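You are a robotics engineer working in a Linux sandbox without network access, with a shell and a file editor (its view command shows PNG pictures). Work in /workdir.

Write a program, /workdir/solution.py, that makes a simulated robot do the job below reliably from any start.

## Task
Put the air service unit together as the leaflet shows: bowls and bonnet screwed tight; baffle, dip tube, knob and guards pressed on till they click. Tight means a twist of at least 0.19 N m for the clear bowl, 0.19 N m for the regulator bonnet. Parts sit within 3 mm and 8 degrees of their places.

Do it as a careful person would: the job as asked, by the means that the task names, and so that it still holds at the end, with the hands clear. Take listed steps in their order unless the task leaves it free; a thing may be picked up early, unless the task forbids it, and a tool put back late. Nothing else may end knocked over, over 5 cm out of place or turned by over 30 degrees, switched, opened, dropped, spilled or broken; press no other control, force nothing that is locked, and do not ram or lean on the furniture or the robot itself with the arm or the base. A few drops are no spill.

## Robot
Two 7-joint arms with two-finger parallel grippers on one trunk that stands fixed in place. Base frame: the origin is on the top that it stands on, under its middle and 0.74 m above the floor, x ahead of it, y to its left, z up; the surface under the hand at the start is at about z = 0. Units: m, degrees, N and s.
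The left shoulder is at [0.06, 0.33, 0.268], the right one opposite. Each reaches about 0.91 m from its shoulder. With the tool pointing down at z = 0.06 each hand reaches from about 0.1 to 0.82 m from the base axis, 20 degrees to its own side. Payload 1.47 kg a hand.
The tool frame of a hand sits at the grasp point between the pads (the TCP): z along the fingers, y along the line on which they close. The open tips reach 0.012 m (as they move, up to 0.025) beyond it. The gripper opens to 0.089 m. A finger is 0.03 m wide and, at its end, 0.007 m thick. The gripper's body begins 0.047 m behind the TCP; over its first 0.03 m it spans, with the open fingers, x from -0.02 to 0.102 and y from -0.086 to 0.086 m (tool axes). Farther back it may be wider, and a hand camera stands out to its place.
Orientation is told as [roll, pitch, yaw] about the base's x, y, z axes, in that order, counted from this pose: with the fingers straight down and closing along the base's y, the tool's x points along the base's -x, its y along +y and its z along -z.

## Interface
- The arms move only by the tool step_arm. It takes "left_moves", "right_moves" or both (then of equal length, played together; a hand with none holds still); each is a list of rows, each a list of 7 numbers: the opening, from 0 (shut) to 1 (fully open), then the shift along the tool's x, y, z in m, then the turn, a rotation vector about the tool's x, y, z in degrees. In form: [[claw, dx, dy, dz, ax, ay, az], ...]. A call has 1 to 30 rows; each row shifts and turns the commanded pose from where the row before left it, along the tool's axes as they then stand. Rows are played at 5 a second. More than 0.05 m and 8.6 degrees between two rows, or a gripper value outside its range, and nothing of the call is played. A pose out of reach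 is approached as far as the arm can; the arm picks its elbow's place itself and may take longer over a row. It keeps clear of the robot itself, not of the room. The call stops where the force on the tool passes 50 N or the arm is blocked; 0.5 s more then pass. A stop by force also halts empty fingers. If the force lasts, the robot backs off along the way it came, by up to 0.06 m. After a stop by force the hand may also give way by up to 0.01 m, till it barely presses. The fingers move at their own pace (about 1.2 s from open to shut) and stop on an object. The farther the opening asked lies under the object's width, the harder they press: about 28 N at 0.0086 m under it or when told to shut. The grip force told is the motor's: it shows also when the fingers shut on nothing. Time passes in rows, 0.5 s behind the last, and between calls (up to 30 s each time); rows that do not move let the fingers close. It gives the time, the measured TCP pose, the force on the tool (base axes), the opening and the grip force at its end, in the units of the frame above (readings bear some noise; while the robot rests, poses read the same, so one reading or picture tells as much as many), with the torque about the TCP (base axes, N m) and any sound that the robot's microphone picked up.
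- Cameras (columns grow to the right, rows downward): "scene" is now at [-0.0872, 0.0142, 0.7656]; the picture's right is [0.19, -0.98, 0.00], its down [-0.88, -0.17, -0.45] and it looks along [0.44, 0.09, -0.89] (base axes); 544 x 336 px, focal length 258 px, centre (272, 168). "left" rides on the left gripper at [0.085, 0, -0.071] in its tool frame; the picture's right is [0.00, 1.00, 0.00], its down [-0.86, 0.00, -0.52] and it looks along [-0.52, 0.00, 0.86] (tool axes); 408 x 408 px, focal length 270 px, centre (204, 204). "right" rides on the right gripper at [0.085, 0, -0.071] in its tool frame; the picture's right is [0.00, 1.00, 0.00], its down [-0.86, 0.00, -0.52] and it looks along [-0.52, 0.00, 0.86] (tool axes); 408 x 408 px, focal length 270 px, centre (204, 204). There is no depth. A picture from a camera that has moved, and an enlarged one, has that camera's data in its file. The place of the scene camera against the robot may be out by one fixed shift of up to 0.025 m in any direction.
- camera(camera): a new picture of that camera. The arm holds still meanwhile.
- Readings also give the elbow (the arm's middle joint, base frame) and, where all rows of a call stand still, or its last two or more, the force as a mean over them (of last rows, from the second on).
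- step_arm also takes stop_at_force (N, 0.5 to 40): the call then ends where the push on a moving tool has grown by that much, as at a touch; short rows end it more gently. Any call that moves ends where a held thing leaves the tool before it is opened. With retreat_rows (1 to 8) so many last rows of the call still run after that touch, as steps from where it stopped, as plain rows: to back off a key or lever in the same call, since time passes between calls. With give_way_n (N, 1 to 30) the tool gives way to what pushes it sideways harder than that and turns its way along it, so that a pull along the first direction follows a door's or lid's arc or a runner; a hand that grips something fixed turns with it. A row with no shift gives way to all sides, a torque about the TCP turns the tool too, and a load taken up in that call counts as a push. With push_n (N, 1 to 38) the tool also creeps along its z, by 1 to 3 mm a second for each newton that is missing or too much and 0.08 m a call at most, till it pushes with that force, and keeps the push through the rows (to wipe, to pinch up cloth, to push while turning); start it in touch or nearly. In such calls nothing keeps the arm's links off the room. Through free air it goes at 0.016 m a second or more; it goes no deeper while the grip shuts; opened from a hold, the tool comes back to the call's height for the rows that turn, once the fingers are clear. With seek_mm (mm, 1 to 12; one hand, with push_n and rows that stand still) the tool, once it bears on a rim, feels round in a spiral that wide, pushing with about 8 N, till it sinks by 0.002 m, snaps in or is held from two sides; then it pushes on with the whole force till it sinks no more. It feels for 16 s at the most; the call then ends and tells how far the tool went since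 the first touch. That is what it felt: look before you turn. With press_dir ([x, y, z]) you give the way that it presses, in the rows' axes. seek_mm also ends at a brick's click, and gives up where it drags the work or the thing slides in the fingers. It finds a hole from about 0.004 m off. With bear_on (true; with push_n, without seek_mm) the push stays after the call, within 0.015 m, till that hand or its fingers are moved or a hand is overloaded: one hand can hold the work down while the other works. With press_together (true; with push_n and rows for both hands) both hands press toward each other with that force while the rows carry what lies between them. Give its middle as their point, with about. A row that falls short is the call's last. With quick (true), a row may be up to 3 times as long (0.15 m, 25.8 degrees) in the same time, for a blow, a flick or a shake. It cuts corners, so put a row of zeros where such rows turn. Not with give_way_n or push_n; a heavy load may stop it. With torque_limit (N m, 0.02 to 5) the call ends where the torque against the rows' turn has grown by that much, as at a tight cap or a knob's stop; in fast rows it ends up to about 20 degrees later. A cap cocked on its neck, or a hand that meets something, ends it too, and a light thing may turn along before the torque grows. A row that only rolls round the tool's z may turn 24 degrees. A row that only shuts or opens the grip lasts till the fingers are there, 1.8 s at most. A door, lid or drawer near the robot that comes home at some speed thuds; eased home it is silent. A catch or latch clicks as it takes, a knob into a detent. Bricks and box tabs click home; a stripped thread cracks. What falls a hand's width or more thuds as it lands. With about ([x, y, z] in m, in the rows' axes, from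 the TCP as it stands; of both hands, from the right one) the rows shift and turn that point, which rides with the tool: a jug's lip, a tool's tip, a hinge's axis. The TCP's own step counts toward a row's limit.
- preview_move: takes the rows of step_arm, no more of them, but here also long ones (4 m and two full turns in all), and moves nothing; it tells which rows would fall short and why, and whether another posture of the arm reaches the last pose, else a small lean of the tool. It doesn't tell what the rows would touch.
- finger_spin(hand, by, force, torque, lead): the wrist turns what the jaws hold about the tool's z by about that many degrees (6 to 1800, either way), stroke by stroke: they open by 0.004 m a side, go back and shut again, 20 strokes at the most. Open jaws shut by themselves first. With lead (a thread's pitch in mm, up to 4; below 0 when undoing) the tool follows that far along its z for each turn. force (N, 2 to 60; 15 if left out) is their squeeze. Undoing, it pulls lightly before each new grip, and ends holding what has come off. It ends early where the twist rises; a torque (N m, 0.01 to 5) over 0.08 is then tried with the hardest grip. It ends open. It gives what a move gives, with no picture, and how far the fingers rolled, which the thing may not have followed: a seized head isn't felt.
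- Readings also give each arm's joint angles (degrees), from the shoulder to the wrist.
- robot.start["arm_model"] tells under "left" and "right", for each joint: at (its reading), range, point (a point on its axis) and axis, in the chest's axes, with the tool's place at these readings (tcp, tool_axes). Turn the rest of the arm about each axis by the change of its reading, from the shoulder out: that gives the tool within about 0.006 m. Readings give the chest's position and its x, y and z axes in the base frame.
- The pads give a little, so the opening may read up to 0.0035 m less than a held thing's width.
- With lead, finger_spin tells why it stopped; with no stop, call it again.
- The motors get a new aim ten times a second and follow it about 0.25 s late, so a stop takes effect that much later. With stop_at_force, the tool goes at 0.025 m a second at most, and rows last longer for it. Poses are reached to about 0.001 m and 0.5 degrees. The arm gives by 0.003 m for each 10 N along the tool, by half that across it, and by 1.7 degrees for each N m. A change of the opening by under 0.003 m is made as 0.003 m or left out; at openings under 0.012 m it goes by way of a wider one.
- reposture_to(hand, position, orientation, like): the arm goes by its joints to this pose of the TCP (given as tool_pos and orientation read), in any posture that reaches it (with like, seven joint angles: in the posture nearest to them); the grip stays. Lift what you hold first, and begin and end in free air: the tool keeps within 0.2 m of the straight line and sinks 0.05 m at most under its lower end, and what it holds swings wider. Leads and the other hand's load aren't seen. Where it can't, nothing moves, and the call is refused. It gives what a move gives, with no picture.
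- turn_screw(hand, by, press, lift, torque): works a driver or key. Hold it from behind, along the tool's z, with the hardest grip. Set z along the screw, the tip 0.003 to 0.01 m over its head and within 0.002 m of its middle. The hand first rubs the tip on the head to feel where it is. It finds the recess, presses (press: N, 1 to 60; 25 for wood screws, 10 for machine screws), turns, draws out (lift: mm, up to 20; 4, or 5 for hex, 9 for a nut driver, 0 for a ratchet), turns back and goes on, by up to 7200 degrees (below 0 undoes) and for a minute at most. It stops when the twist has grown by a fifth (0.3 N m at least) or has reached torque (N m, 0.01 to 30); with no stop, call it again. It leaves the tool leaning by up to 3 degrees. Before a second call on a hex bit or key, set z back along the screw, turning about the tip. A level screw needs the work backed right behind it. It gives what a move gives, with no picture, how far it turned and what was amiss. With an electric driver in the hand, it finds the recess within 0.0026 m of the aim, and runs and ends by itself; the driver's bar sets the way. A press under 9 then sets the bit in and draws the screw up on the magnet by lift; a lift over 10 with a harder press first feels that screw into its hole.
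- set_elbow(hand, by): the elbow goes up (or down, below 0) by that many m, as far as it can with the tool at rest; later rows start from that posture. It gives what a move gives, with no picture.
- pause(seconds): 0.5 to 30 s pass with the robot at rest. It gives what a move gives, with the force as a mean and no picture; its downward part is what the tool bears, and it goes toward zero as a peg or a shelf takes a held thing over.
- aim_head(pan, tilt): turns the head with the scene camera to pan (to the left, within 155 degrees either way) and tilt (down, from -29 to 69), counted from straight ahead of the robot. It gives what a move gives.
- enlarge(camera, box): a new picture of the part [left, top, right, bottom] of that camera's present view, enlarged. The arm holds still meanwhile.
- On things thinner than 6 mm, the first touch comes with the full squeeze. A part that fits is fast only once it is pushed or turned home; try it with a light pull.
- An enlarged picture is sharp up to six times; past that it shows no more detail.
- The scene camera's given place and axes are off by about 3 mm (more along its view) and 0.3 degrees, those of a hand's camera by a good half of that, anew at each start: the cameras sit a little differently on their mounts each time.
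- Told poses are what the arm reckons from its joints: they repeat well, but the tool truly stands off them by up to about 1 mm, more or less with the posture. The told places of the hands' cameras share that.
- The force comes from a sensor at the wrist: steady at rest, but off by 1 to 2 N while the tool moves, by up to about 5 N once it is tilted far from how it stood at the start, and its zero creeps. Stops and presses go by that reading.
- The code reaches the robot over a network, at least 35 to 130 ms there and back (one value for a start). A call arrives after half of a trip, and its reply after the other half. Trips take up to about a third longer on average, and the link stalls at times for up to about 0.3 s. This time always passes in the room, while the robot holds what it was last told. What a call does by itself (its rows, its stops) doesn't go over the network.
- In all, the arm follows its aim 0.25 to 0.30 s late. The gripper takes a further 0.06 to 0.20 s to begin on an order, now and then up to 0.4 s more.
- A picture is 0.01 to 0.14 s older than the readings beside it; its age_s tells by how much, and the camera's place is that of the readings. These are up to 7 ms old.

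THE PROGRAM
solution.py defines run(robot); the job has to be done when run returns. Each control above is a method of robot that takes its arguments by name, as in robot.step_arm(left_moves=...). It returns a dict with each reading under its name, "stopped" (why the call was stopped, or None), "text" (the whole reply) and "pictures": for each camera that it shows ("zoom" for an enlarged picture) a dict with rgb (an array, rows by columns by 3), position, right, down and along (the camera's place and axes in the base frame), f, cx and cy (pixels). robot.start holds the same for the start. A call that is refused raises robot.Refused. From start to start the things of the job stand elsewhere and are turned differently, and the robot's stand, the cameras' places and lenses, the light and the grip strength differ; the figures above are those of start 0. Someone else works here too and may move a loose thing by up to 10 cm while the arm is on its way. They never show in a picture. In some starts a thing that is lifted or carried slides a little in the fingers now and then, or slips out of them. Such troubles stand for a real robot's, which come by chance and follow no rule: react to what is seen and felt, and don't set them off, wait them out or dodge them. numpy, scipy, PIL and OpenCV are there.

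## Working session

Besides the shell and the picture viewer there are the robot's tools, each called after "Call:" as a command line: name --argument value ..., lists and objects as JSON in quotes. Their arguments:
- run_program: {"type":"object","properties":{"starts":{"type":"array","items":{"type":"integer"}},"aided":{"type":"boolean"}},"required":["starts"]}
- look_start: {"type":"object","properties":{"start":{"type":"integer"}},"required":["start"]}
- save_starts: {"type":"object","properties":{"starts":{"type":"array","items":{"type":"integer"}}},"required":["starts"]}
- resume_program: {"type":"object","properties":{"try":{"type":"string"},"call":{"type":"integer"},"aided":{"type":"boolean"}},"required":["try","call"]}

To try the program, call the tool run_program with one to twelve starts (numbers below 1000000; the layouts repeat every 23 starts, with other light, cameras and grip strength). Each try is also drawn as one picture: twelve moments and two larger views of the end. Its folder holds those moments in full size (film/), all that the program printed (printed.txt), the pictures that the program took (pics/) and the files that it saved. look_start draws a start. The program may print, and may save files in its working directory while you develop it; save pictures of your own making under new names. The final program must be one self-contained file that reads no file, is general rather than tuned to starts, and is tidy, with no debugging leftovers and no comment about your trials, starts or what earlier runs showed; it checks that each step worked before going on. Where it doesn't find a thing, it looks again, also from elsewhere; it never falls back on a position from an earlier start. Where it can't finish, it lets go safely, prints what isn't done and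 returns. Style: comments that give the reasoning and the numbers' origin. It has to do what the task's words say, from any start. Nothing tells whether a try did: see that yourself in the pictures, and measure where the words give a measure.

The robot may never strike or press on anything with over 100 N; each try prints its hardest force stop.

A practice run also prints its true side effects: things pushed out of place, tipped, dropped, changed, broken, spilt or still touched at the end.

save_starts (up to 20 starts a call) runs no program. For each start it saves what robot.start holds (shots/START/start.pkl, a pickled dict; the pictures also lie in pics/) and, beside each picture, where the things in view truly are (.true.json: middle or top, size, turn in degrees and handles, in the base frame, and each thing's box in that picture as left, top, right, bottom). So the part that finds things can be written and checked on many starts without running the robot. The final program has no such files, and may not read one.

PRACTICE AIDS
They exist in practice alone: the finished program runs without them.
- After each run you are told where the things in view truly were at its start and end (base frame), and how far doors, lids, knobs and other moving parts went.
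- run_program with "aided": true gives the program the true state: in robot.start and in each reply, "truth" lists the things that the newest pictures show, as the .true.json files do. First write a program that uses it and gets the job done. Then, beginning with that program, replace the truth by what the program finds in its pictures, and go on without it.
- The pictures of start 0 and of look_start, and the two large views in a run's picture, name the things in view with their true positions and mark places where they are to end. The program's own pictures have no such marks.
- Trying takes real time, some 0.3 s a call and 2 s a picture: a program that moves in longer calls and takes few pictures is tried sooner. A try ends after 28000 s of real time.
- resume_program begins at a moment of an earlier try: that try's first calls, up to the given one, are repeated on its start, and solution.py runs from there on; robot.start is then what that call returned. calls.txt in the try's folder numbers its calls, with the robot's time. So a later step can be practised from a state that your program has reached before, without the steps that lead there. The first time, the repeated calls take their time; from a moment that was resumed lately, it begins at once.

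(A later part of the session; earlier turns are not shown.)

View /workdir/runs/031_start1/film.png

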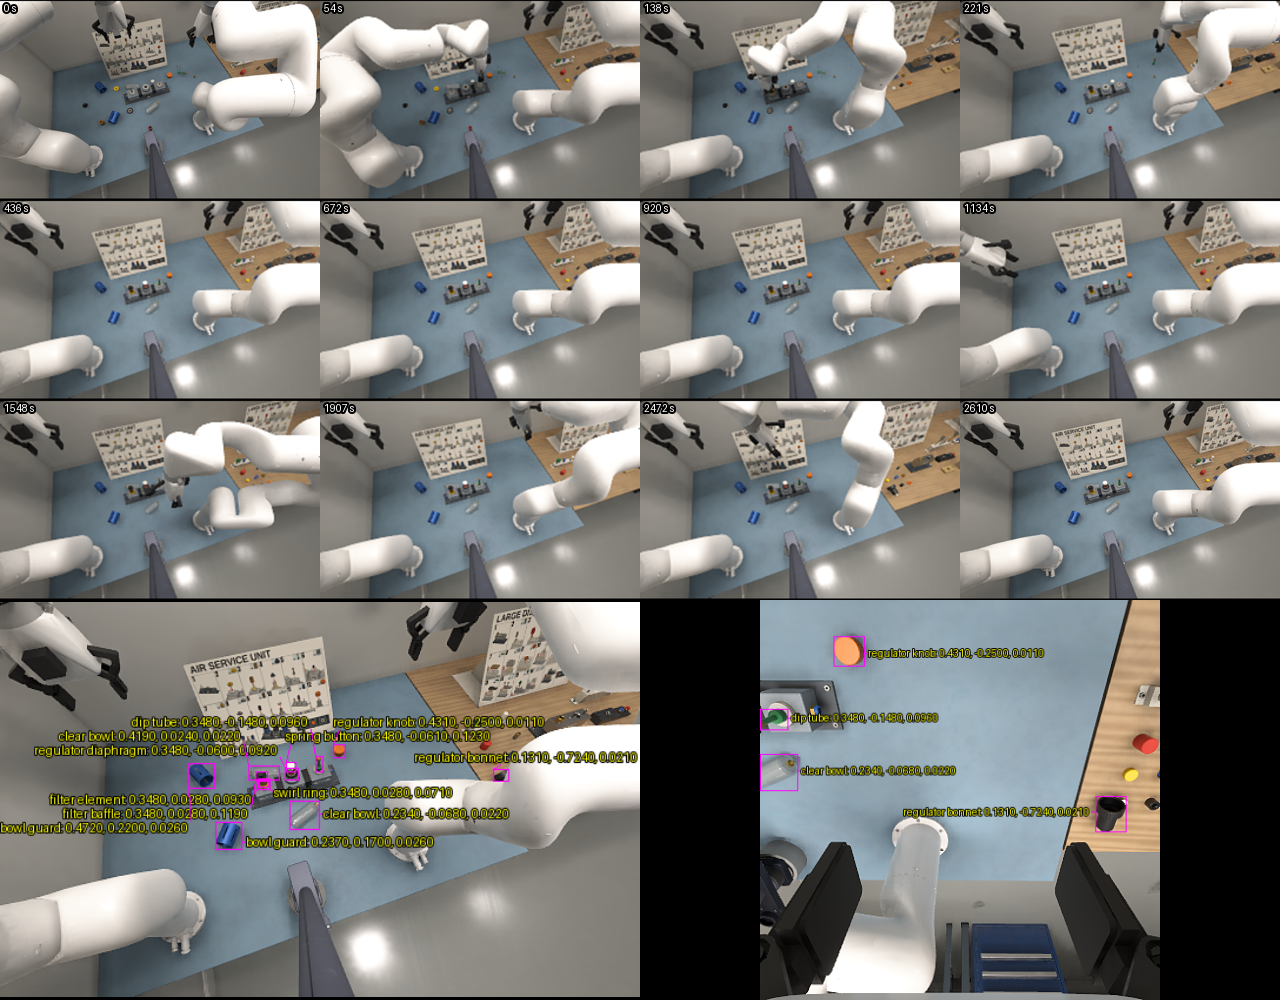

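Call:
run_program --starts '[34,55,80,79,64,65,69,72,73,75,76,77]' --aided true

```text
start 34: the program ran to its end; ended at 845 s after 737 calls; force stops 0; side effects: none; picture: runs/040_start34/film.png
truly, at the start (base frame, m): filter element middle [0.154, 0.182, 0.017], turned -5.0 degrees; brass poppet middle [0.21, -0.045, 0.009], turned 54.0 degrees; regulator diaphragm middle [0.046, -0.143, 0.01], turned 73.0 degrees; main spring middle [0.289, -0.183, 0.018], turned -44.0 degrees; spring button middle [0.312, -0.37, 0.006], turned 94.0 degrees; clear bowl middle [0.376, 0.316, 0.022], turned -11.0 degrees; bowl guard middle [0.304, 0.474, 0.026], turned -165.0 degrees; clear bowl middle [0.39, 0.066, 0.022], turned -46.0 degrees; bowl guard middle [0.22, 0.35, 0.026], turned -168.0 degrees; regulator bonnet middle [0.474, -0.252, 0.021], turned 26.0 degrees; regulator knob middle [0.408, -0.165, 0.011], turned 53.0 degrees; dip tube middle [0.24, 0.062, 0.009], turned 71.0 degrees; leaflet middle [0.577, 0.09, 0.133], turned -90.0 degrees
truly, at the end (base frame, m): swirl ring middle [0.298, 0.178, 0.071], turned 144.0 degrees; filter element middle [0.298, 0.178, 0.093], turned -35.0 degrees; poppet spring middle [0.071, -0.259, 0.008], turned 75.0 degrees; brass poppet middle [0.21, -0.045, 0.009], turned 54.0 degrees; regulator diaphragm middle [0.149, -0.111, 0.01], turned 88.0 degrees; main spring middle [0.289, -0.183, 0.018], turned -44.0 degrees; spring button middle [0.312, -0.37, 0.006], turned 94.0 degrees; filter baffle middle [0.298, 0.178, 0.119], turned -76.0 degrees; clear bowl middle [0.376, 0.316, 0.022], turned -11.0 degrees; bowl guard middle [0.304, 0.474, 0.026], turned -165.0 degrees; clear bowl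 middle [0.39, 0.066, 0.022], turned -46.0 degrees; bowl guard middle [0.22, 0.35, 0.026], turned -168.0 degrees; regulator bonnet middle [0.474, -0.252, 0.021], turned 26.0 degrees; regulator knob middle [0.408, -0.165, 0.011], turned 53.0 degrees; dip tube middle [0.298, 0.002, 0.096], turned 118.0 degrees
#293 dip tube: the dip tube slipped out of the fingers
#389 poppet spring: no way to take the poppet spring
#392 poppet spring: no way to take the poppet spring
#398 poppet spring: no way to take the poppet spring
#404 poppet spring: no way to take the poppet spring
#479 poppet spring: no way to take the poppet spring
#488 poppet spring: no way to take the poppet spring
#534 poppet spring: no way to take the poppet spring
#584 poppet spring: no way to take the poppet spring
#592 poppet spring: no way to take the poppet spring
#596 poppet spring: no way to take the poppet spring
#601 poppet spring: no way to take the poppet spring
#648 poppet spring: no way to take the poppet spring
#654 poppet spring: no way to take the poppet spring
#660 poppet spring: no way to take the poppet spring
#708 poppet spring: no way to take the poppet spring
#717 poppet spring: no way to take the poppet spring
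#720 poppet spring: no way to take the poppet spring
#725 poppet spring: no way to take the poppet spring
#729 poppet spring: no way to take the poppet spring
#734 poppet spring: no way to take the poppet spring
#734 Stopped: gave up on the poppet spring. Not done: poppet spring on the regulator, poppet on the regulator, diaphragm on the regulator, main spring on the regulator, spring button on the regulator, bonnet on the regulator, knob on the regulator, bowl on the filter, bowl on the oiler, guard on the filter, guard on the oiler

start 55: the program ran to its end; ended at 1505 s after 887 calls; force stops 0; side effects: none; picture: runs/040_start55/film.png
truly, at the start (base frame, m): swirl ring middle [0.247, 0.387, 0.005], turned 82.0 degrees; filter element middle [0.422, 0.127, 0.017], turned -119.0 degrees; brass poppet middle [0.376, -0.236, 0.009], turned -131.0 degrees; regulator diaphragm middle [0.102, -0.017, 0.01], turned -156.0 degrees; main spring middle [0.185, -0.367, 0.018], turned -32.0 degrees; spring button middle [0.303, -0.201, 0.006], turned -10.0 degrees; filter baffle middle [0.186, 0.349, 0.009], turned -69.0 degrees; clear bowl middle [0.361, 0.221, 0.022], turned 51.0 degrees; bowl guard middle [0.265, 0.268, 0.026], turned 99.0 degrees; clear bowl middle [0.403, -0.147, 0.022], turned 24.0 degrees; bowl guard middle [0.104, 0.199, 0.026], turned -39.0 degrees; regulator bonnet middle [0.358, -0.366, 0.021], turned 96.0 degrees; regulator knob middle [0.199, -0.438, 0.011], turned -170.0 degrees; dip tube middle [0.185, -0.065, 0.009], turned -91.0 degrees; leaflet middle [0.572, -0.021, 0.133], turned -90.0 degrees
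truly, at the end (base frame, m): swirl ring middle [0.298, 0.078, 0.071], turned 51.0 degrees; filter element middle [0.298, 0.078, 0.093], turned -149.0 degrees; filter baffle middle [0.298, 0.078, 0.119], turned -68.0 degrees; clear bowl middle [0.298, 0.078, 0.106], turned 157.0 degrees; bowl guard middle [0.298, 0.078, 0.088], turned 90.0 degrees; clear bowl middle [0.298, -0.098, 0.106], turned -6.0 degrees; bowl guard middle [0.298, -0.098, 0.088], turned -133.0 degrees; regulator bonnet middle [0.298, -0.01, 0.11], turned -43.0 degrees; regulator knob middle [0.298, -0.01, 0.145], turned -74.0 degrees; dip tube middle [0.298, -0.098, 0.096], turned -12.0 degrees
#412 main spring: things are not where they seemed to be
#615 bowl: the bowl has slid in the fingers
#796 guard: the guard slipped out of the fingers
#884 The unit is put together.

start 80: the program ran to its end; ended at 580 s after 501 calls; force stops 0; side effects: none; picture: runs/040_start80/film.png
truly, at the start (base frame, m): filter element middle [0.154, 0.183, 0.017], turned -5.0 degrees; regulator diaphragm middle [0.046, -0.143, 0.01], turned 73.0 degrees; main spring middle [0.289, -0.183, 0.018], turned -44.0 degrees; spring button middle [0.312, -0.37, 0.006], turned 94.0 degrees; clear bowl middle [0.376, 0.316, 0.022], turned -11.0 degrees; bowl guard middle [0.304, 0.474, 0.026], turned -165.0 degrees; clear bowl middle [0.39, 0.066, 0.022], turned -46.0 degrees; bowl guard middle [0.22, 0.35, 0.026], turned -168.0 degrees; regulator bonnet middle [0.474, -0.252, 0.021], turned 26.0 degrees; regulator knob middle [0.408, -0.165, 0.011], turned 53.0 degrees; dip tube middle [0.24, 0.062, 0.009], turned 71.0 degrees; leaflet middle [0.577, 0.09, 0.133], turned -90.0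 degrees
truly, at the end (base frame, m): swirl ring middle [0.298, 0.179, 0.071], turned 130.0 degrees; filter element middle [0.298, 0.178, 0.093], turned -4.0 degrees; poppet spring middle [0.072, -0.259, 0.008], turned 72.0 degrees; brass poppet middle [0.21, -0.045, 0.009], turned 54.0 degrees; regulator diaphragm middle [0.149, -0.112, 0.01], turned 74.0 degrees; main spring middle [0.289, -0.183, 0.018], turned -44.0 degrees; spring button middle [0.312, -0.37, 0.006], turned 94.0 degrees; filter baffle middle [0.298, 0.178, 0.119], turned 73.0 degrees; clear bowl middle [0.376, 0.316, 0.022], turned -11.0 degrees; bowl guard middle [0.304, 0.474, 0.026], turned -165.0 degrees; clear bowl middle [0.39, 0.066, 0.022], turned -46.0 degrees; bowl guard middle [0.22, 0.35, 0.026], turned -168.0 degrees; regulator bonnet middle [0.474, -0.252, 0.021], turned 26.0 degrees; regulator knob middle [0.408, -0.165, 0.011], turned 53.0 degrees; dip tube middle [0.298, 0.002, 0.096], turned 55.0 degrees
#376 poppet spring: no way to take the poppet spring
#384 poppet spring: no way to take the poppet spring
#388 poppet spring: no way to take the poppet spring
#393 poppet spring: no way to take the poppet spring
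#444 poppet spring: no way to take the poppet spring
#450 poppet spring: no way to take the poppet spring
#453 poppet spring: no way to take the poppet spring
#456 poppet spring: no way to take the poppet spring
#460 poppet spring: no way to take the poppet spring
#463 poppet spring: no way to take the poppet spring
#466 poppet spring: no way to take the poppet spring
#469 poppet spring: no way to take the poppet spring
#473 poppet spring: no way to take the poppet spring
#476 poppet spring: no way to take the poppet spring
#479 poppet spring: no way to take the poppet spring
#482 poppet spring: no way to take the poppet spring
#486 poppet spring: no way to take the poppet spring
#491 poppet spring: no way to take the poppet spring
#495 poppet spring: no way to take the poppet spring
#498 poppet spring: no way to take the poppet spring
#498 Stopped: gave up on the poppet spring. Not done: poppet spring on the regulator, poppet on the regulator, diaphragm on the regulator, main spring on the regulator, spring button on the regulator, bonnet on the regulator, knob on the regulator, bowl on the filter, bowl on the oiler, guard on the filter, guard on the oiler

start 79: the program ran to its end; ended at 1434 s after 877 calls; force stops 0; side effects: none; picture: runs/040_start79/film.png
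truly, at the start (base frame, m): swirl ring middle [0.265, -0.011, 0.005], turned -117.0 degrees; filter element middle [0.362, 0.288, 0.017], turned -45.0 degrees; regulator diaphragm middle [0.476, -0.195, 0.01], turned 109.0 degrees; main spring middle [0.105, -0.058, 0.018], turned 152.0 degrees; spring button middle [0.465, -0.273, 0.006], turned 156.0 degrees; filter baffle middle [0.229, 0.052, 0.009], turned 32.0 degrees; clear bowl middle [0.482, 0.367, 0.022], turned 25.0 degrees; bowl guard middle [0.44, 0.198, 0.026], turned 163.0 degrees; clear bowl middle [0.471, -0.039, 0.022], turned -48.0 degrees; bowl guard middle [0.247, 0.317, 0.026], turned 71.0 degrees; regulator bonnet middle [0.277, -0.222, 0.021], turned 91.0 degrees; regulator knob middle [0.37, -0.397, 0.011], turned 85.0 degrees; dip tube middle [0.389, -0.179, 0.009], turned 37.0 degrees; leaflet middle [0.627, 0.04, 0.133], turned -90.0 degrees
truly, at the end (base frame, m): swirl ring middle [0.348, 0.129, 0.071], turned -147.0 degrees; filter element middle [0.348, 0.128, 0.093], turned -90.0 degrees; filter baffle middle [0.348, 0.128, 0.119], turned 62.0 degrees; clear bowl middle [0.348, 0.128, 0.106], turned 95.0 degrees; bowl guard middle [0.348, 0.128, 0.088], turned -162.0 degrees; clear bowl middle [0.348, -0.048, 0.106], turned -175.0 degrees; bowl guard middle [0.348, -0.048, 0.088], turned 59.0 degrees; regulator bonnet middle [0.348, 0.04, 0.11], turned 25.0 degrees; regulator knob middle [0.348, 0.04, 0.145], turned 100.0 degrees; dip tube middle [0.348, -0.048, 0.096], turned -29.0 degrees
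#273 poppet spring: the hand was held up on its way to the poppet spring
#283 poppet spring: the robot won't move its left arm that way
#719 guard: the guard slipped out of the fingers
#765 guard: the guard slipped out of the fingers
#824 guard: the guard slipped out of the fingers
#873 The unit is put together.

start 64: the program ran to its end; ended at 1319 s after 779 calls; force stops 0; side effects: none; picture: runs/040_start64/film.png
truly, at the start (base frame, m): swirl ring middle [0.065, 0.091, 0.005], turned -4.0 degrees; filter element middle [0.463, 0.451, 0.017], turned -109.0 degrees; regulator diaphragm middle [0.434, 0.088, 0.01], turned -45.0 degrees; main spring middle [0.438, -0.319, 0.018], turned 111.0 degrees; spring button middle [0.172, -0.245, 0.006], turned -60.0 degrees; filter baffle middle [0.142, 0.262, 0.009], turned 32.0 degrees; clear bowl middle [0.36, 0.099, 0.022], turned 91.0 degrees; bowl guard middle [0.422, 0.288, 0.026], turned -177.0 degrees; clear bowl middle [0.444, -0.19, 0.022], turned -73.0 degrees; bowl guard middle [0.219, 0.379, 0.026], turned -3.0 degrees; regulator bonnet middle [0.254, -0.29, 0.021], turned 6.0 degrees; regulator knob middle [0.369, -0.031, 0.011], turned 2.0 degrees; dip tube middle [0.431, -0.073, 0.009], turned -64.0 degrees; leaflet middle [0.577, 0.09, 0.133], turned -90.0 degrees
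truly, at the end (base frame, m): filter baffle middle [0.298, 0.178, 0.119], turned -28.0 degrees; clear bowl middle [0.298, 0.002, 0.106], turned 152.0 degrees; bowl guard middle [0.298, 0.002, 0.088], turned -75.0 degrees; clear bowl middle [0.298, 0.178, 0.106], turned 107.0 degrees; bowl guard middle [0.298, 0.178, 0.088], turned 106.0 degrees; regulator bonnet middle [0.298, 0.09, 0.11], turned 75.0 degrees; regulator knob middle [0.298, 0.09, 0.145], turned 3.0 degrees; dip tube middle [0.298, 0.002, 0.096], turned -46.0 degrees
#777 The unit is put together.

start 65: the program ran to its end; ended at 1201 s after 700 calls; force stops 0; side effects: none; picture: runs/040_start65/film.png
truly, at the start (base frame, m): swirl ring middle [0.293, 0.278, 0.005], turned -40.0 degrees; filter element middle [0.42, 0.5, 0.017], turned -28.0 degrees; poppet spring middle [0.376, -0.275, 0.008], turned 45.0 degrees; brass poppet middle [0.464, -0.296, 0.009], turned 169.0 degrees; regulator diaphragm middle [0.456, 0.1, 0.01], turned -48.0 degrees; main spring middle [0.489, -0.075, 0.018], turned -40.0 degrees; spring button middle [0.238, -0.009, 0.006], turned -91.0 degrees; filter baffle middle [0.153, 0.044, 0.009], turned 64.0 degrees; clear bowl middle [0.418, 0.357, 0.022], turned 106.0 degrees; bowl guard middle [0.16, 0.252, 0.026], turned 149.0 degrees; clear bowl middle [0.252, -0.289, 0.022], turned -38.0 degrees; bowl guard middle [0.428, 0.186, 0.026], turned -44.0 degrees; regulator bonnet middle [0.546, -0.376, 0.021], turned -161.0 degrees; regulator knob middle [0.573, -0.267, 0.011], turned -116.0 degrees; dip tube middle [0.263, -0.397, 0.009], turned -141.0 degrees; leaflet middle [0.627, 0.04, 0.133], turned -90.0 degrees
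truly, at the end (base frame, m): filter baffle middle [0.348, 0.128, 0.119], turned 78.0 degrees; clear bowl middle [0.348, 0.128, 0.106], turned -145.0 degrees; bowl guard middle [0.348, -0.048, 0.088], turned 61.0 degrees; clear bowl middle [0.348, -0.048, 0.106], turned 111.0 degrees; bowl guard middle [0.348, 0.128, 0.088], turned 89.0 degrees; regulator bonnet middle [0.348, 0.04, 0.11], turned 113.0 degrees; regulator knob middle [0.348, 0.04, 0.145], turned -102.0 degrees; dip tube middle [0.348, -0.048, 0.096], turned 76.0 degrees
#213 dip tube: things are not where they seemed to be
#697 The unit is put together.

start 69: the program ran to its end; ended at 1647 s after 967 calls; force stops 2, the hardest at 63 N; side effects: none; picture: runs/040_start69/film.png
truly, at the start (base frame, m): swirl ring middle [0.286, 0.38, 0.005], turned 99.0 degrees; filter element middle [0.205, 0.468, 0.017], turned 115.0 degrees; poppet spring middle [0.278, 0.201, 0.008], turned -73.0 degrees; brass poppet middle [0.34, -0.265, 0.009], turned -104.0 degrees; regulator diaphragm middle [0.434, -0.113, 0.01], turned 49.0 degrees; main spring middle [0.255, -0.09, 0.018], turned 69.0 degrees; spring button middle [0.274, 0.043, 0.006], turned -44.0 degrees; filter baffle middle [0.364, 0.392, 0.009], turned 163.0 degrees; clear bowl middle [0.235, 0.109, 0.022], turned -171.0 degrees; bowl guard middle [0.394, 0.494, 0.026], turned -119.0 degrees; clear bowl middle [0.101, 0.158, 0.022], turned 54.0 degrees; bowl guard middle [0.237, 0.297, 0.026], turned -9.0 degrees; regulator bonnet middle [0.582, -0.138, 0.021], turned -88.0 degrees; regulator knob middle [0.094, -0.085, 0.011], turned -171.0 degrees; dip tube middle [0.462, 0.136, 0.009], turned 97.0 degrees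; leaflet middle [0.61, 0.165, 0.133], turned -90.0 degrees
truly, at the end (base frame, m): filter baffle middle [0.348, 0.228, 0.119], turned 12.0 degrees; clear bowl middle [0.348, 0.228, 0.106], turned -12.0 degrees; bowl guard middle [0.348, 0.228, 0.088], turned -75.0 degrees; clear bowl middle [0.348, 0.052, 0.106], turned -95.0 degrees; bowl guard middle [0.348, 0.052, 0.088], turned 139.0 degrees; regulator bonnet middle [0.348, 0.14, 0.11], turned -102.0 degrees; regulator knob middle [0.348, 0.14, 0.145], turned -141.0 degrees; dip tube middle [0.348, 0.052, 0.096], turned 101.0 degrees
#212 baffle: the baffle slipped out of the fingers
#466 bonnet: the right arm was stopped on its way
#467 bonnet: the right arm was stopped on its way
#468 bonnet: the right arm was stopped on its way
#533 bonnet: the bonnet has slid in the fingers
#900 guard: the guard slipped out of the fingers
#922 guard: the guard slipped out of the fingers
#964 The unit is put together.

start 72: the program ran to its end; ended at 1320 s after 776 calls; force stops 0; side effects: none; picture: runs/040_start72/film.png
truly, at the start (base frame, m): swirl ring middle [0.447, 0.291, 0.005], turned 28.0 degrees; filter element middle [0.193, 0.195, 0.017], turned -109.0 degrees; poppet spring middle [0.449, 0.023, 0.008], turned 134.0 degrees; brass poppet middle [0.49, -0.069, 0.009], turned 137.0 degrees; regulator diaphragm middle [0.237, -0.004, 0.01], turned -149.0 degrees; main spring middle [0.315, -0.208, 0.018], turned -30.0 degrees; spring button middle [0.274, -0.265, 0.006], turned 27.0 degrees; filter baffle middle [0.173, -0.083, 0.009], turned -95.0 degrees; clear bowl middle [0.13, 0.105, 0.022], turned 131.0 degrees; bowl guard middle [0.269, 0.156, 0.026], turned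 161.0 degrees; clear bowl middle [0.513, -0.294, 0.022], turned 119.0 degrees; bowl guard middle [0.353, 0.394, 0.026], turned 162.0 degrees; regulator bonnet middle [0.233, -0.361, 0.021], turned -164.0 degrees; regulator knob middle [0.405, -0.148, 0.011], turned 151.0 degrees; dip tube middle [0.494, -0.208, 0.009], turned -180.0 degrees; leaflet middle [0.617, 0.033, 0.133], turned -89.0 degrees
truly, at the end (base frame, m): 
#219 dip tube: things are not where they seemed to be
#774 The unit is put together.

start 73: the program ran to its end; ended at 1319 s after 789 calls; force stops 0; side effects: none; picture: runs/040_start73/film.png
truly, at the start (base frame, m): swirl ring middle [0.457, 0.374, 0.005], turned -6.0 degrees; filter element middle [0.225, 0.021, 0.017], turned 47.0 degrees; poppet spring middle [0.265, 0.175, 0.008], turned -53.0 degrees; regulator diaphragm middle [0.141, -0.156, 0.01], turned -132.0 degrees; main spring middle [0.326, -0.203, 0.018], turned 45.0 degrees; spring button middle [0.426, -0.116, 0.006], turned 12.0 degrees; filter baffle middle [0.429, 0.231, 0.009], turned 1.0 degrees; clear bowl middle [0.467, 0.071, 0.022], turned 22.0 degrees; bowl guard middle [0.349, 0.392, 0.026], turned -171.0 degrees; clear bowl middle [0.13, 0.014, 0.022], turned -6.0 degrees; bowl guard middle [0.256, 0.285, 0.026], turned -153.0 degrees; regulator bonnet middle [0.35, -0.331, 0.021], turned 159.0 degrees; regulator knob middle [0.473, -0.201, 0.011], turned 35.0 degrees; dip tube middle [0.532, -0.324, 0.009], turned -136.0 degrees; leaflet middle [0.627, 0.04, 0.133], turned -90.0 degrees
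truly, at the end (base frame, m): filter baffle middle [0.348, 0.128, 0.119], turned -15.0 degrees; clear bowl middle [0.348, -0.048, 0.106], turned -116.0 degrees; bowl guard middle [0.348, 0.128, 0.088], turned -172.0 degrees; clear bowl middle [0.348, 0.128, 0.106], turned -84.0 degrees; bowl guard middle [0.348, -0.048, 0.088], turned 42.0 degrees; regulator bonnet middle [0.348, 0.04, 0.11], turned 96.0 degrees; regulator knob middle [0.348, 0.04, 0.145], turned 95.0 degrees; dip tube middle [0.348, -0.048, 0.096], turned -45.0 degrees
#664 guard: the guard slipped out of the fingers
#787 The unit is put together.

start 75: the program ran to its end; ended at 1381 s after 849 calls; force stops 0; side effects: none; picture: runs/040_start75/film.png
truly, at the start (base frame, m): swirl ring middle [0.216, 0.072, 0.005], turned -161.0 degrees; filter element middle [0.392, 0.044, 0.017], turned -73.0 degrees; poppet spring middle [0.367, -0.431, 0.008], turned 122.0 degrees; brass poppet middle [0.224, -0.1, 0.009], turned -60.0 degrees; regulator diaphragm middle [0.371, -0.515, 0.01], turned 104.0 degrees; main spring middle [0.212, -0.328, 0.018], turned -72.0 degrees; spring button middle [0.194, -0.265, 0.006], turned -62.0 degrees; filter baffle middle [0.142, 0.143, 0.009], turned -151.0 degrees; clear bowl middle [0.199, -0.165, 0.022], turned 121.0 degrees; bowl guard middle [0.285, 0.407, 0.026], turned -106.0 degrees; clear bowl middle [0.087, -0.144, 0.022], turned 56.0 degrees; bowl guard middle [0.31, 0.16, 0.026], turned -103.0 degrees; regulator bonnet middle [0.279, -0.408, 0.021], turned 125.0 degrees; regulator knob middle [0.328, -0.318, 0.011], turned 63.0 degrees; dip tube middle [0.414, -0.127, 0.009], turned -159.0 degrees; leaflet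 middle [0.568, -0.141, 0.133], turned -89.0 degrees
truly, at the end (base frame, m): clear bowl middle [0.298, -0.198, 0.106], turned 20.0 degrees; bowl guard middle [0.298, -0.198, 0.088], turned -122.0 degrees; clear bowl middle [0.298, -0.022, 0.106], turned -23.0 degrees; bowl guard middle [0.298, -0.022, 0.088], turned -120.0 degrees; regulator bonnet middle [0.298, -0.11, 0.11], turned -34.0 degrees; regulator knob middle [0.298, -0.11, 0.145], turned 78.0 degrees; dip tube middle [0.298, -0.198, 0.096], turned 17.0 degrees
#222 dip tube: things are not where they seemed to be
#847 The unit is put together.

start 76: the program ran to its end; ended at 1285 s after 765 calls; force stops 0; side effects: none; picture: runs/040_start76/film.png
truly, at the start (base frame, m): swirl ring middle [0.404, 0.286, 0.005], turned -87.0 degrees; filter element middle [0.328, 0.35, 0.017], turned 159.0 degrees; poppet spring middle [0.486, 0.022, 0.008], turned 173.0 degrees; brass poppet middle [0.265, -0.108, 0.009], turned 124.0 degrees; regulator diaphragm middle [0.18, -0.335, 0.01], turned -176.0 degrees; main spring middle [0.178, -0.182, 0.018], turned 53.0 degrees; spring button middle [0.481, -0.036, 0.006], turned 5.0 degrees; filter baffle middle [0.264, 0.163, 0.009], turned -122.0 degrees; clear bowl middle [0.444, 0.18, 0.022], turned -15.0 degrees; bowl guard middle [0.247, 0.253, 0.026], turned -110.0 degrees; clear bowl middle [0.19, 0.006, 0.022], turned 167.0 degrees; bowl guard middle [0.182, 0.135, 0.026], turned -81.0 degrees; regulator bonnet middle [0.578, -0.3, 0.021], turned 50.0 degrees; regulator knob middle [0.37, -0.171, 0.011], turned 15.0 degrees; dip tube middle [0.401, -0.465, 0.009], turned -82.0 degrees; leaflet middle [0.627,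 0.04, 0.133], turned -90.0 degrees
truly, at the end (base frame, m): 
#603 bowl: things are not where they seemed to be
#763 The unit is put together.

start 77: the program ran to its end; ended at 1533 s after 910 calls; force stops 0; side effects: none; picture: runs/040_start77/film.png
truly, at the start (base frame, m): swirl ring middle [0.215, 0.269, 0.005], turned 42.0 degrees; filter element middle [0.417, 0.084, 0.017], turned 66.0 degrees; poppet spring middle [0.267, -0.21, 0.008], turned 80.0 degrees; brass poppet middle [0.294, -0.383, 0.009], turned 147.0 degrees; regulator diaphragm middle [0.108, -0.13, 0.01], turned 19.0 degrees; main spring middle [0.329, -0.26, 0.018], turned -51.0 degrees; spring button middle [0.426, -0.277, 0.006], turned 139.0 degrees; filter baffle middle [0.465, 0.147, 0.009], turned 126.0 degrees; clear bowl middle [0.405, 0.36, 0.022], turned 180.0 degrees; bowl guard middle [0.368, 0.242, 0.026], turned 140.0 degrees; clear bowl middle [0.145, 0.006, 0.022], turned 36.0 degrees; bowl guard middle [0.26, 0.401, 0.026], turned -65.0 degrees; regulator bonnet middle [0.425, -0.04, 0.021], turned -128.0 degrees; regulator knob middle [0.246, 0.002, 0.011], turned -116.0 degrees; dip tube middle [0.474, -0.343, 0.009], turned 102.0 degrees; leaflet middle [0.627, 0.04, 0.133], turned -90.0 degrees
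truly, at the end (base frame, m): 
#156 filter element: the filter element slipped out of the fingers
#187 filter element: the filter element slipped out of the fingers
#203 filter element: things are not where they seemed to be
#281 dip tube: things are not where they seemed to be
#444 main spring: the main spring slipped out of the fingers
#853 guard: the guard does not go down
#907 The unit is put together.
```

```bash
cd /workdir
grep -h "LEANT\|NEAR" runs/040*/log.txt | head; grep -A12 "plan poppet spring" runs/040_start80/log.txt | head -24 | cut -c1-330; echo; grep -A12 "plan poppet spring" runs/040_start34/log.txt | head -14 | cut -c1-330
```

```text
#518 NEAR step_arm left 30 0.0240 [1.4, 40.1, 31.7, 124.8, 19.2, 86.2, -154.1]
#519 NEAR step_arm left 30 0.0240 [1.4, 40.1, 31.7, 124.8, 19.2, 86.2, -154.1]
#331 plan poppet spring right 0.5774 0 None [37.02, 1.67, 23.79] 0 0 [0.0119, 0.0349, 0.0821] [0.12, 0.0, 0.0] [84.69, -10.64, 0.0, 155.6, 10.21, 82.71, 70.59] [-21.6, -27.7, -0.6, 114.7, 0.0, 93.2, -22.2]
#340 second look [0.048, -0.2501, 0.0075] 0.0105 0.2631 0.8618 poppet spring [0.0472, -0.2489, 0.0] [0.0, 0.0, 1.0]
#341 measure poppet spring [-0.81, 1.09, 0.0] 0.0000 0.6845 [47.22, -249.03, 0.0]
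#343 measure poppet spring [0.545, 0.8411, 0.0] 0.0000 0.6164 [47.76, -248.19, 0.0]
#345 swept poppet spring [0.12, 0.0, 0.0] [0.1381, -0.2307, 0.0269] [-0.7, 1.0, -0.2]
#352 identify [0.0744, -0.2571, 0.01] 0.0153 0.2925 0.8915 poppet spring [0.0728, -0.2589, -0.0] [0.0, 0.0, 1.0]
#352 plan diaphragm left 1.3398 0 0 [-0.0, 0.0, 35.16] 14.0000 22.0000 [0.0, 0.0, 0.09] None [91.73, 8.33, 0.0, 124.94, 0.01, 46.73, -88.29] [65.78, -7.41, -50.0, 83.21, -5.79, 101.51, 14.89]
#361 second look [0.0458, -0.1427, 0.0095] 0.0221 0.0000 0.9683 diaphragm [0.0453, -0.1407, 0.0] [0.0, 0.0, 1.0]
#362 measure diaphragm [-0.76, 1.86, 0.0] 0.0000 0.8511 [45.05, -140.82, 0.0]
#364 measure diaphragm [0.4967, 0.3336, 0.0] 0.0000 0.9136 [45.54, -140.49, 0.0]
#366 gripped diaphragm 10.4000 14.0000 15.2 [-0.245, 0.0902, -0.3636] [-0.8, 0.6, 0.4]
#369 in hand diaphragm 775 0.8534 0.4944 0.0000 10.4000 TRUE [-0.2, -1.2, -0.2] tilt 0/0
#372 in hand diaphragm 775 0.8777 0.5105 0.0000 10.4000 TRUE [-0.6, -1.5, -0.2] tilt 0/0

#367 plan poppet spring right 0.5918 0 None [37.02, 1.67, 23.79] 0 0 [0.0119, 0.0349, 0.0821] [0.12, 0.0, 0.0] [84.97, -10.67, 0.0, 155.61, 10.39, 82.7, 70.73] [-21.6, -28.2, -0.2, 115.2, -0.1, 92.8, -21.7]
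#376 second look [0.0468, -0.25, 0.0075] 0.0105 0.2774 0.8391 poppet spring [0.0477, -0.249, -0.0] [0.0, 0.0, 1.0]
#377 measure poppet spring [0.9076, 0.9213, 0.0] 0.0000 0.7039 [47.68, -249.1, 0.0]
#379 measure poppet spring [-0.0175, -0.1643, 0.0] 0.0000 0.6743 [47.66, -249.27, 0.0]
#381 swept poppet spring [0.12, 0.0, 0.0] [0.1376, -0.2303, 0.0266] [0.4, -0.5, 0.2]
#388 identify [0.0946, -0.2408, 0.01] 0.0318 0.3357 0.7003 poppet [0.0684, -0.2597, -0.0] [0.0, 0.0, 1.0]
#389 identify [0.0717, -0.2566, 0.01] 0.0152 0.3247 0.8793 poppet spring [0.071, -0.2596, -0.0] [0.0, 0.0, 1.0]
#389 !! poppet spring: no way to take the poppet spring
#392 identify [0.0962, -0.2414, 0.01] 0.0228 0.3051 0.8608 poppet spring [0.0716, -0.2595, -0.0] [0.0, 0.0, 1.0]
#392 !! poppet spring: no way to take the poppet spring
#395 identify [0.0926, -0.2433, 0.01] 0.0326 0.3120 0.7729 poppet spring [0.0711, -0.2605, 0.0] [0.0, 0.0, 1.0]
#397 identify [0.0731, -0.2573, 0.01] 0.0134 0.3064 0.8272 poppet spring [0.0715, -0.2597, 0.0] [0.0, 0.0, 1.0]
#398 identify [0.0459, -0.2565, 0.01] 0.0184 0.3072 0.8471 poppet spring [0.0716, -0.2594, 0.0] [0.0, 0.0, 1.0]
```

```bash
cd /workdir && awk -F'[# ]' '$2>=445 && $2<=545' runs/040_start69/log.txt | cut -c1-400; awk '$1>=455 && $1<=480' runs/040_start69/moves.txt | cut -c1-300
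```

```text
#445 second look [0.274, 0.0437, 0.0055] 0.0141 0.0000 0.9746 spring button [0.2735, 0.0435, 0.0] [0.0, 0.0, 1.0]
#446 measure spring button [-0.8326, -0.4962, 0.0] 0.0000 1.0000 [273.17, 43.22, 0.0]
#448 measure spring button [0.1339, 0.2527, 0.0] 0.0000 1.0000 [273.3, 43.47, 0.0]
#450 gripped spring button 25.6000 26.0000 22.3 [0.2965, -0.7717, -0.4544] [-0.1, 0.8, -0.6]
#453 in hand spring button 1914 0.8295 0.5304 0.0000 25.6000 TRUE [0.1, -0.1, 0.7] tilt 0/0
#456 in hand spring button 1914 0.6864 0.4818 0.0000 25.6000 TRUE [-0.7, 0.3, -0.4] tilt 0/0
#458    ~ step_arm 605.9000 [0.3484, 0.1395, 0.1442] F [-0.3, 0.3, 0.1] gap 0.0256 row 13 (right hand): FORCE []
#458 lowered spring button [0.1301, -0.0227, 0.3414] [-0.3, 0.3, 0.1] [-0.05, -0.03, -0.02]
#462 sits spring button [0.06, 0.52, 1.04] 1.0000 TRUE [0.0282, -0.039] z[117.0, 128.0] tilt 0
#462 plan bonnet right 1.7606 60 -39 [29.51, 0.0, 50.71] 35.0000 49.0000 [0.0, 0.0, 0.09] None [-0.35, 29.46, 0.0, 139.55, -48.47, -52.33, 9.48] [-28.3, -24.0, -1.1, 111.9, -0.3, 92.0, -29.3]
#466    ~ reposture_to 620.8000 [0.6764, -0.2278, 0.4424] F [0.3, 2.8, -0.6] gap 0.0521 stopped (right hand): the force on the tool passed its limit at 50 N (the readings are from after the stop); the commanded pose is now the measured one ['stops so far: 1, the hardest at 50 N']
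#466 !! bonnet: the right arm was stopped on its way
#466 plan bonnet right 1.9814 -30 69 [-46.47, 0.0, 32.1] 35.0000 49.0000 [0.0, 0.0, 0.09] None [54.43, 13.38, -35.0, 130.13, 61.96, 20.27, 103.48] [-28.3, -24.0, -1.1, 111.9, -0.3, 92.0, -29.3]
#467    ~ reposture_to 623.6000 [0.6865, -0.2361, 0.4497] F [0.6, 3.9, -0.5] gap 0.0521 stopped (right hand): the force on the tool passed its limit at 63 N (the readings are from after the stop); the commanded pose is now the measured one ['stops so far: 2, the hardest at 63 N']
#467 !! bonnet: the right arm was stopped on its way
#467 plan bonnet right 2.5418 30 -49 [46.49, 0.0, 32.1] 35.0000 49.0000 [0.0, 0.0, 0.09] None [54.43, 13.38, -35.0, 130.12, 61.96, 20.27, -76.52] [-28.3, -24.0, -1.1, 111.9, -0.3, 92.0, -29.3]
#468    ~ reposture_to 626.6000 [0.682, -0.2306, 0.4009] F [1.3, -12.3, 12.8] gap 0.0552  ['stops so far: 2, the hardest at 63 N']
#468 !! bonnet: the right arm was stopped on its way
#468 plan bonnet right 0.8332 0 0 [-48.49, 0.0, 6.96] 35.0000 49.0000 [0.0, 0.0, 0.09] None [19.76, 20.94, 0.0, 107.4, 0.01, 51.66, 156.94] [-28.3, -24.0, -1.1, 111.9, -0.3, 92.0, -29.3]
#469    ~ reposture_to 635.8000 [0.6806, -0.2022, 0.3357] F [0.6, 2.2, -0.3] gap 0.0531  ['stops so far: 2, the hardest at 63 N']
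#470    ~ reposture_to 637.3000 [0.6673, -0.1793, 0.2739] F [0.5, 1.7, -0.1] gap 0.0531  ['stops so far: 2, the hardest at 63 N']
#471    ~ reposture_to 638.8000 [0.6436, -0.1624, 0.2167] F [0.3, 0.8, -0.5] gap 0.0531  ['stops so far: 2, the hardest at 63 N']
#472    ~ reposture_to 640.4000 [0.6121, -0.1507, 0.1661] F [-0.1, 1.0, -0.3] gap 0.0531  ['stops so far: 2, the hardest at 63 N']
#473    ~ reposture_to 641.9000 [0.5743, -0.1443, 0.1242] F [0.1, 0.8, -0.6] gap 0.0531  ['stops so far: 2, the hardest at 63 N']
#475 second look [0.5822, -0.1376, 0.0216] 0.0455 0.0000 0.9246 bonnet [0.6096, -0.1113, 0.0275] [-0.7238, -0.6721, -0.1564]
#476 measure bonnet [-0.2663, 0.44, 0.0] 0.0577 0.8114 [609.43, -111.58, 27.51]
#477    ~ step_arm 645.8000 [0.5744, -0.1449, 0.0692] F [0.0, 0.9, -0.6] gap 0.0491  ['stops so far: 2, the hardest at 63 N']
#478 measure bonnet [0.4944, 0.0177, 0.0] 0.0895 0.7861 [609.92, -111.57, 27.51]
#479    ~ step_arm 648.3000 [0.5746, -0.1451, 0.0343] F [-0.1, 0.9, -0.2] gap 0.0491  ['stops so far: 2, the hardest at 63 N']
#480    ~ step_arm 650.3000 [0.5745, -0.1452, 0.0342] F [0.0, 0.8, 0.0] gap 0.0340  ['stops so far: 2, the hardest at 63 N']
#480 gripped bonnet 34.0000 35.0000 21.9 [0.1478, -0.6717, -0.269] [0.0, 0.8, 0.0]
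#482    ~ step_arm 652.4000 [0.5737, -0.1447, 0.1241] F [-0.1, 0.6, -1.7] gap 0.0340  ['stops so far: 2, the hardest at 63 N']
#483 in hand bonnet 991 0.9111 0.5060 0.0000 34.0000 TRUE [0.6, -0.7, 0.4] tilt 99/99
#484    ~ reposture_to 659.9000 [0.5727, -0.19, 0.1243] F [0.1, 0.5, -1.6] gap 0.0340  ['stops so far: 2, the hardest at 63 N']
#486 in hand bonnet 991 0.8819 0.5305 0.0000 34.0000 TRUE [0.9, -0.1, 0.7] tilt 100/99
#487    ~ step_arm 663.9000 [0.5725, -0.1899, 0.0489] F [-0.1, 0.7, -1.0] gap 0.0340  ['stops so far: 2, the hardest at 63 N']
#488    ~ step_arm 666.8000 [0.5731, -0.19, 0.0341] F [-0.3, 0.8, -0.3] gap 0.0340 row 11 (right hand): FORCE ['stops so far: 2, the hardest at 63 N']
#488 put down bonnet [0.8092, -0.2258, 0.1435] [-0.3, 0.8, -0.3] TRUE [1.1, 0.3, 0.5] tilt 100/99
#489    ~ step_arm 668.1000 [0.5721, -0.19, 0.0339] F [0.2, 0.8, -0.6] gap 0.0487  ['stops so far: 2, the hardest at 63 N']
#490    ~ step_arm 670.0000 [0.5719, -0.1901, 0.1237] F [0.0, 0.7, -0.6] gap 0.0487  ['stops so far: 2, the hardest at 63 N']
#490 plan bonnet right 1.4744 -30 69 [-46.47, 0.0, 32.1] 35.0000 49.0000 [0.0, 0.0, 0.09] None [9.86, 10.8, 0.0, 128.48, 50.01, 30.0, 88.17] [-28.3, -24.0, -1.1, 111.9, -0.3, 92.0, -29.3]
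#491    ~ reposture_to 672.8000 [0.5668, -0.1737, 0.1223] F [-0.3, 0.7, -0.6] gap 0.0487  ['stops so far: 2, the hardest at 63 N']
#492    ~ reposture_to 674.2000 [0.5692, -0.1965, 0.1219] F [0.0, 1.2, -0.3] gap 0.0487  ['stops so far: 2, the hardest at 63 N']
#494 second look [0.5788, -0.1802, 0.0216] 0.0455 0.1705 0.9265 bonnet [0.5962, -0.1482, 0.0275] [-0.4951, -0.8547, -0.1564]
#495 measure bonnet [-1.6, -0.78, -0.0] 0.0179 0.8305 [596.0, -148.52, 27.51]
#496    ~ step_arm 678.1000 [0.5683, -0.1974, 0.0677] F [0.2, 1.5, -0.1] gap 0.0487  ['stops so far: 2, the hardest at 63 N']
#497 measure bonnet [0.4334, -0.1696, 0.0] 0.0457 0.8174 [596.44, -148.69, 27.51]
#498    ~ step_arm 680.6000 [0.5686, -0.1976, 0.0318] F [-0.2, 1.3, -0.5] gap 0.0487  ['stops so far: 2, the hardest at 63 N']
#499    ~ step_arm 682.1000 [0.5687, -0.1975, 0.032] F [0.1, 1.2, -0.2] gap 0.0344  ['stops so far: 2, the hardest at 63 N']
#499 gripped bonnet 34.4000 35.0000 22.7 [0.5478, -0.1471, -0.0706] [0.1, 1.2, -0.2]
#501    ~ step_arm 684.1000 [0.5678, -0.1978, 0.1219] F [-0.3, 1.1, -1.0] gap 0.0344  ['stops so far: 2, the hardest at 63 N']
#502 in hand bonnet 1040 1.0231 0.6088 0.0000 34.4000 TRUE [-0.7, -0.4, 1.0] tilt 100/99
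#503    ~ reposture_to 686.8000 [0.5617, -0.1972, 0.1136] F [0.1, 1.3, -0.5] gap 0.0344  ['stops so far: 2, the hardest at 63 N']
#504    ~ reposture_to 688.3000 [0.5575, -0.1953, 0.1074] F [-0.3, 1.4, -0.8] gap 0.0344  ['stops so far: 2, the hardest at 63 N']
#505    ~ reposture_to 689.8000 [0.5539, -0.1927, 0.1061] F [0.1, 1.4, -0.5] gap 0.0344  ['stops so far: 2, the hardest at 63 N']
#506    ~ reposture_to 691.4000 [0.5517, -0.1897, 0.1096] F [-0.5, 1.5, -0.1] gap 0.0344  ['stops so far: 2, the hardest at 63 N']
#507    ~ reposture_to 692.9000 [0.552, -0.1885, 0.1177] F [-0.7, 2.0, 0.1] gap 0.0344  ['stops so far: 2, the hardest at 63 N']
#508    ~ reposture_to 694.4000 [0.5542, -0.19, 0.1295] F [-0.8, 2.1, 0.1] gap 0.0344  ['stops so far: 2, the hardest at 63 N']
#509    ~ reposture_to 695.9000 [0.5585, -0.1931, 0.1447] F [-1.0, 2.6, 0.5] gap 0.0344  ['stops so far: 2, the hardest at 63 N']
#511 in hand bonnet 1040 0.9956 0.6349 0.0000 34.4000 TRUE [-0.6, -0.5, 1.2] tilt 1/0
#512    ~ step_arm 700.0000 [0.5583, -0.1929, 0.0694] F [-0.7, 2.5, 0.7] gap 0.0344  ['stops so far: 2, the hardest at 63 N']
#513    ~ step_arm 702.5000 [0.5581, -0.1928, 0.056] F [-0.9, 2.9, 1.7] gap 0.0344 row 10 (right hand): FORCE ['stops so far: 2, the hardest at 63 N']
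#513 put down bonnet [0.15, 0.3, 1.47] [-0.9, 2.9, 1.7] TRUE [-1.0, -0.1, 1.0] tilt 1/0
#514    ~ step_arm 703.9000 [0.558, -0.1928, 0.0559] F [-0.9, 2.8, 1.1] gap 0.0487  ['stops so far: 2, the hardest at 63 N']
#515    ~ step_arm 705.7000 [0.5583, -0.1932, 0.1443] F [-0.8, 2.3, 1.2] gap 0.0487  ['stops so far: 2, the hardest at 63 N']
#515 plan bonnet right 0.1152 0 None [0.0, 0.0, 59.04] 35.0000 49.0000 [0.0, 0.0, 0.09] None [16.8, 14.36, 0.0, 112.42, 0.01, 53.21, -148.18] [-28.3, -24.0, -1.1, 111.9, -0.3, 92.0, -29.3]
#516    ~ reposture_to 707.1000 [0.5583, -0.1937, 0.215] F [-0.8, 2.5, 1.3] gap 0.0487  ['stops so far: 2, the hardest at 63 N']
#517    ~ reposture_to 708.7000 [0.519, -0.1889, 0.1421] F [-0.6, 1.3, 0.1] gap 0.0487  ['stops so far: 2, the hardest at 63 N']
#518    ~ reposture_to 710.2000 [0.5581, -0.1789, 0.1486] F [0.0, 0.9, -0.8] gap 0.0487  ['stops so far: 2, the hardest at 63 N']
#520 second look [0.5579, -0.1795, 0.038] 0.0455 0.0000 0.9136 bonnet [0.5586, -0.1784, 0.0] [0.0, 0.0, 1.0]
#521 measure bonnet [0.57, 1.02, 0.0] 0.0000 0.7895 [558.49, -178.46, 0.0]
#522    ~ step_arm 714.7000 [0.5585, -0.178, 0.0939] F [0.5, 0.7, -0.2] gap 0.0487  ['stops so far: 2, the hardest at 63 N']
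#523 measure bonnet [-0.2993, -0.5096, 0.0] 0.0000 0.7861 [558.19, -178.97, 0.0]
#524    ~ step_arm 717.2000 [0.5579, -0.1788, 0.0586] F [0.1, 0.9, -0.4] gap 0.0487  ['stops so far: 2, the hardest at 63 N']
#525    ~ step_arm 718.6000 [0.5579, -0.1788, 0.0588] F [-0.1, 1.0, -0.4] gap 0.0349  ['stops so far: 2, the hardest at 63 N']
#525 gripped bonnet 34.9000 35.0000 23.4 [-0.2884, 0.1696, -0.2392] [-0.1, 1.0, -0.4]
#527    ~ step_arm 720.8000 [0.5581, -0.1789, 0.1486] F [0.0, 1.1, -1.2] gap 0.0349  ['stops so far: 2, the hardest at 63 N']
#528 in hand bonnet 1020 0.8967 0.4105 0.0000 34.9000 TRUE [0.4, -0.1, -0.2] tilt 0/0
#529    ~ reposture_to 722.3000 [0.5573, -0.1788, 0.2196] F [-0.3, 1.3, -1.2] gap 0.0349  ['stops so far: 2, the hardest at 63 N']
#530    ~ reposture_to 723.5000 [0.484, -0.0019, 0.218] F [0.7, 1.1, -1.2] gap 0.0344  ['stops so far: 2, the hardest at 63 N']
#531    ~ reposture_to 724.9000 [0.3474, 0.1398, 0.2166] F [0.1, 0.7, -1.1] gap 0.0344  ['stops so far: 2, the hardest at 63 N']
#532 in hand bonnet 1020 0.3405 0.5844 -3.2259 34.4000 TRUE [0.6, 0.3, 5.8] tilt 1/0
#533    ~ step_arm 726.7000 [0.3479, 0.1402, 0.2165] F [0.1, 0.9, -0.6] gap 0.0344  ['stops so far: 2, the hardest at 63 N']
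#533 slid bonnet
#533 !! bonnet: the bonnet has slid in the fingers
#534    ~ step_arm 728.4000 [0.3479, 0.1402, 0.2165] F [0.1, 0.7, -0.8] gap 0.0344  ['stops so far: 2, the hardest at 63 N']
#535    ~ reposture_to 731.7000 [0.4179, -0.1191, 0.187] F [0.1, 1.0, -1.0] gap 0.0344  ['stops so far: 2, the hardest at 63 N']
#537 in hand bonnet 1020 0.3250 0.5850 -3.2259 34.4000 TRUE [0.2, 0.1, 6.2] tilt 1/0
#538    ~ step_arm 734.5000 [0.4179, -0.1201, 0.1868] F [0.0, 1.1, -1.0] gap 0.0344  ['stops so far: 2, the hardest at 63 N']
#538 slid bonnet
#539    ~ step_arm 736.8000 [0.4175, -0.1202, 0.1495] F [0.0, 1.0, -0.9] gap 0.0344  ['stops so far: 2, the hardest at 63 N']
#540    ~ step_arm 743.5000 [0.4178, -0.1197, 0.0898] F [-0.3, 0.9, -1.0] gap 0.0344  ['stops so far: 2, the hardest at 63 N']
#541    ~ step_arm 747.2000 [0.4182, -0.1192, 0.0653] F [-0.1, 0.7, 0.0] gap 0.0344 row 15 (right hand): FORCE ['stops so far: 2, the hardest at 63 N']
#541 put down bonnet [0.53, 0.61, 6.74] [-0.1, 0.7, 0.0] TRUE [0.5, 0.1, 5.5] tilt 1/0
#542    ~ step_arm 748.5000 [0.4174, -0.1196, 0.0656] F [-0.1, 0.9, -0.6] gap 0.0487  ['stops so far: 2, the hardest at 63 N']
#543    ~ step_arm 751.0000 [0.4174, -0.1202, 0.1871] F [-0.1, 1.4, -0.5] gap 0.0487  ['stops so far: 2, the hardest at 63 N']
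#544    ~ reposture_to 752.7000 [0.4191, -0.1205, 0.2091] F [0.5, 0.8, -0.4] gap 0.0487  ['stops so far: 2, the hardest at 63 N']
#545    ~ reposture_to 754.2000 [0.4195, -0.1205, 0.2306] F [0.7, 0.9, -0.6] gap 0.0487  ['stops so far: 2, the hardest at 63 N']
455 right 600.9 [55.7, -4.9, 4.4, 129.4, 0.6, 55.5, -90.1] [58.42, 17.84, 0.0, 102.18, 0.01, 59.98, -61.55] [55.4, 17.9, 3.4, 102.2, -1.1, 59.8, -60.9] None
464 right 618.0 [57.5, 17.7, 1.1, 102.3, -0.2, 59.8, -61.6] [34.34, 2.84, -1.93, 110.84, -8.45, 29.4, -29.9] [34.2, 2.8, -1.8, 110.8, -8.6, 29.4, -30.1] None
465 right 619.5 [34.2, 2.8, -1.8, 110.8, -8.6, 29.4, -30.1] [11.17, -12.01, -4.96, 119.38, -16.7, -0.99, 1.81] [13.5, -12.1, -7.7, 119.3, -20.4, -1.1, 5.1] None
466 right 620.8 [13.5, -12.1, -7.7, 119.3, -20.4, -1.1, 5.1] [5.41, 8.73, -2.48, 129.47, -32.58, -26.66, 5.65] [7.8, -3.4, -3.0, 123.6, -24.2, -11.8, 4.0] stopped (right hand): the force on the tool passed its limit at 50 N (the readings are from after the stop); the commanded pose is now the measur
467 right 623.6 [7.8, -3.4, -3.0, 123.6, -24.2, -11.8, 4.0] [23.34, 2.19, -13.67, 125.78, 4.52, -1.11, 37.16] [8.6, -2.7, -2.0, 121.5, -11.0, -8.3, 19.9] stopped (right hand): the force on the tool passed its limit at 63 N (the readings are from after the stop); the commanded pose is now the measure
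468 right 626.6 [8.6, -2.7, -2.0, 121.5, -11.0, -8.3, 19.9] [24.12, -1.27, -12.44, 122.59, 7.27, -0.44, -6.97] [18.2, -1.8, -8.4, 122.5, 5.5, -1.8, -5.6] None
469 right 635.8 [18.2, -1.8, -8.4, 122.5, 5.5, -1.8, -5.6] [18.51, 2.75, -6.72, 119.48, 4.4, 8.89, 26.91] [19.2, 2.8, -7.3, 119.6, 5.1, 8.4, 26.3] None
470 right 637.3 [19.2, 2.8, -7.3, 119.6, 5.1, 8.4, 26.3] [18.83, 7.3, -5.04, 116.46, 3.3, 19.58, 59.41] [22.8, 7.4, -9.0, 116.4, 4.5, 19.5, 58.4] None
471 right 638.8 [22.8, 7.4, -9.0, 116.4, 4.5, 19.5, 58.4] [19.14, 11.84, -3.36, 113.44, 2.2, 30.28, 91.92] [21.1, 11.8, -5.5, 113.5, 3.2, 30.2, 91.0] None
472 right 640.4 [21.1, 11.8, -5.5, 113.5, 3.2, 30.2, 91.0] [19.45, 16.39, -1.68, 110.42, 1.1, 40.97, 124.43] [19.6, 16.3, -1.8, 110.5, 1.4, 40.8, 124.0] None
473 right 641.9 [19.6, 16.3, -1.8, 110.5, 1.4, 40.8, 124.0] [19.76, 20.94, 0.0, 107.4, 0.01, 51.66, 156.94] [20.9, 20.9, -1.1, 107.4, 0.3, 51.6, 157.0] None
```

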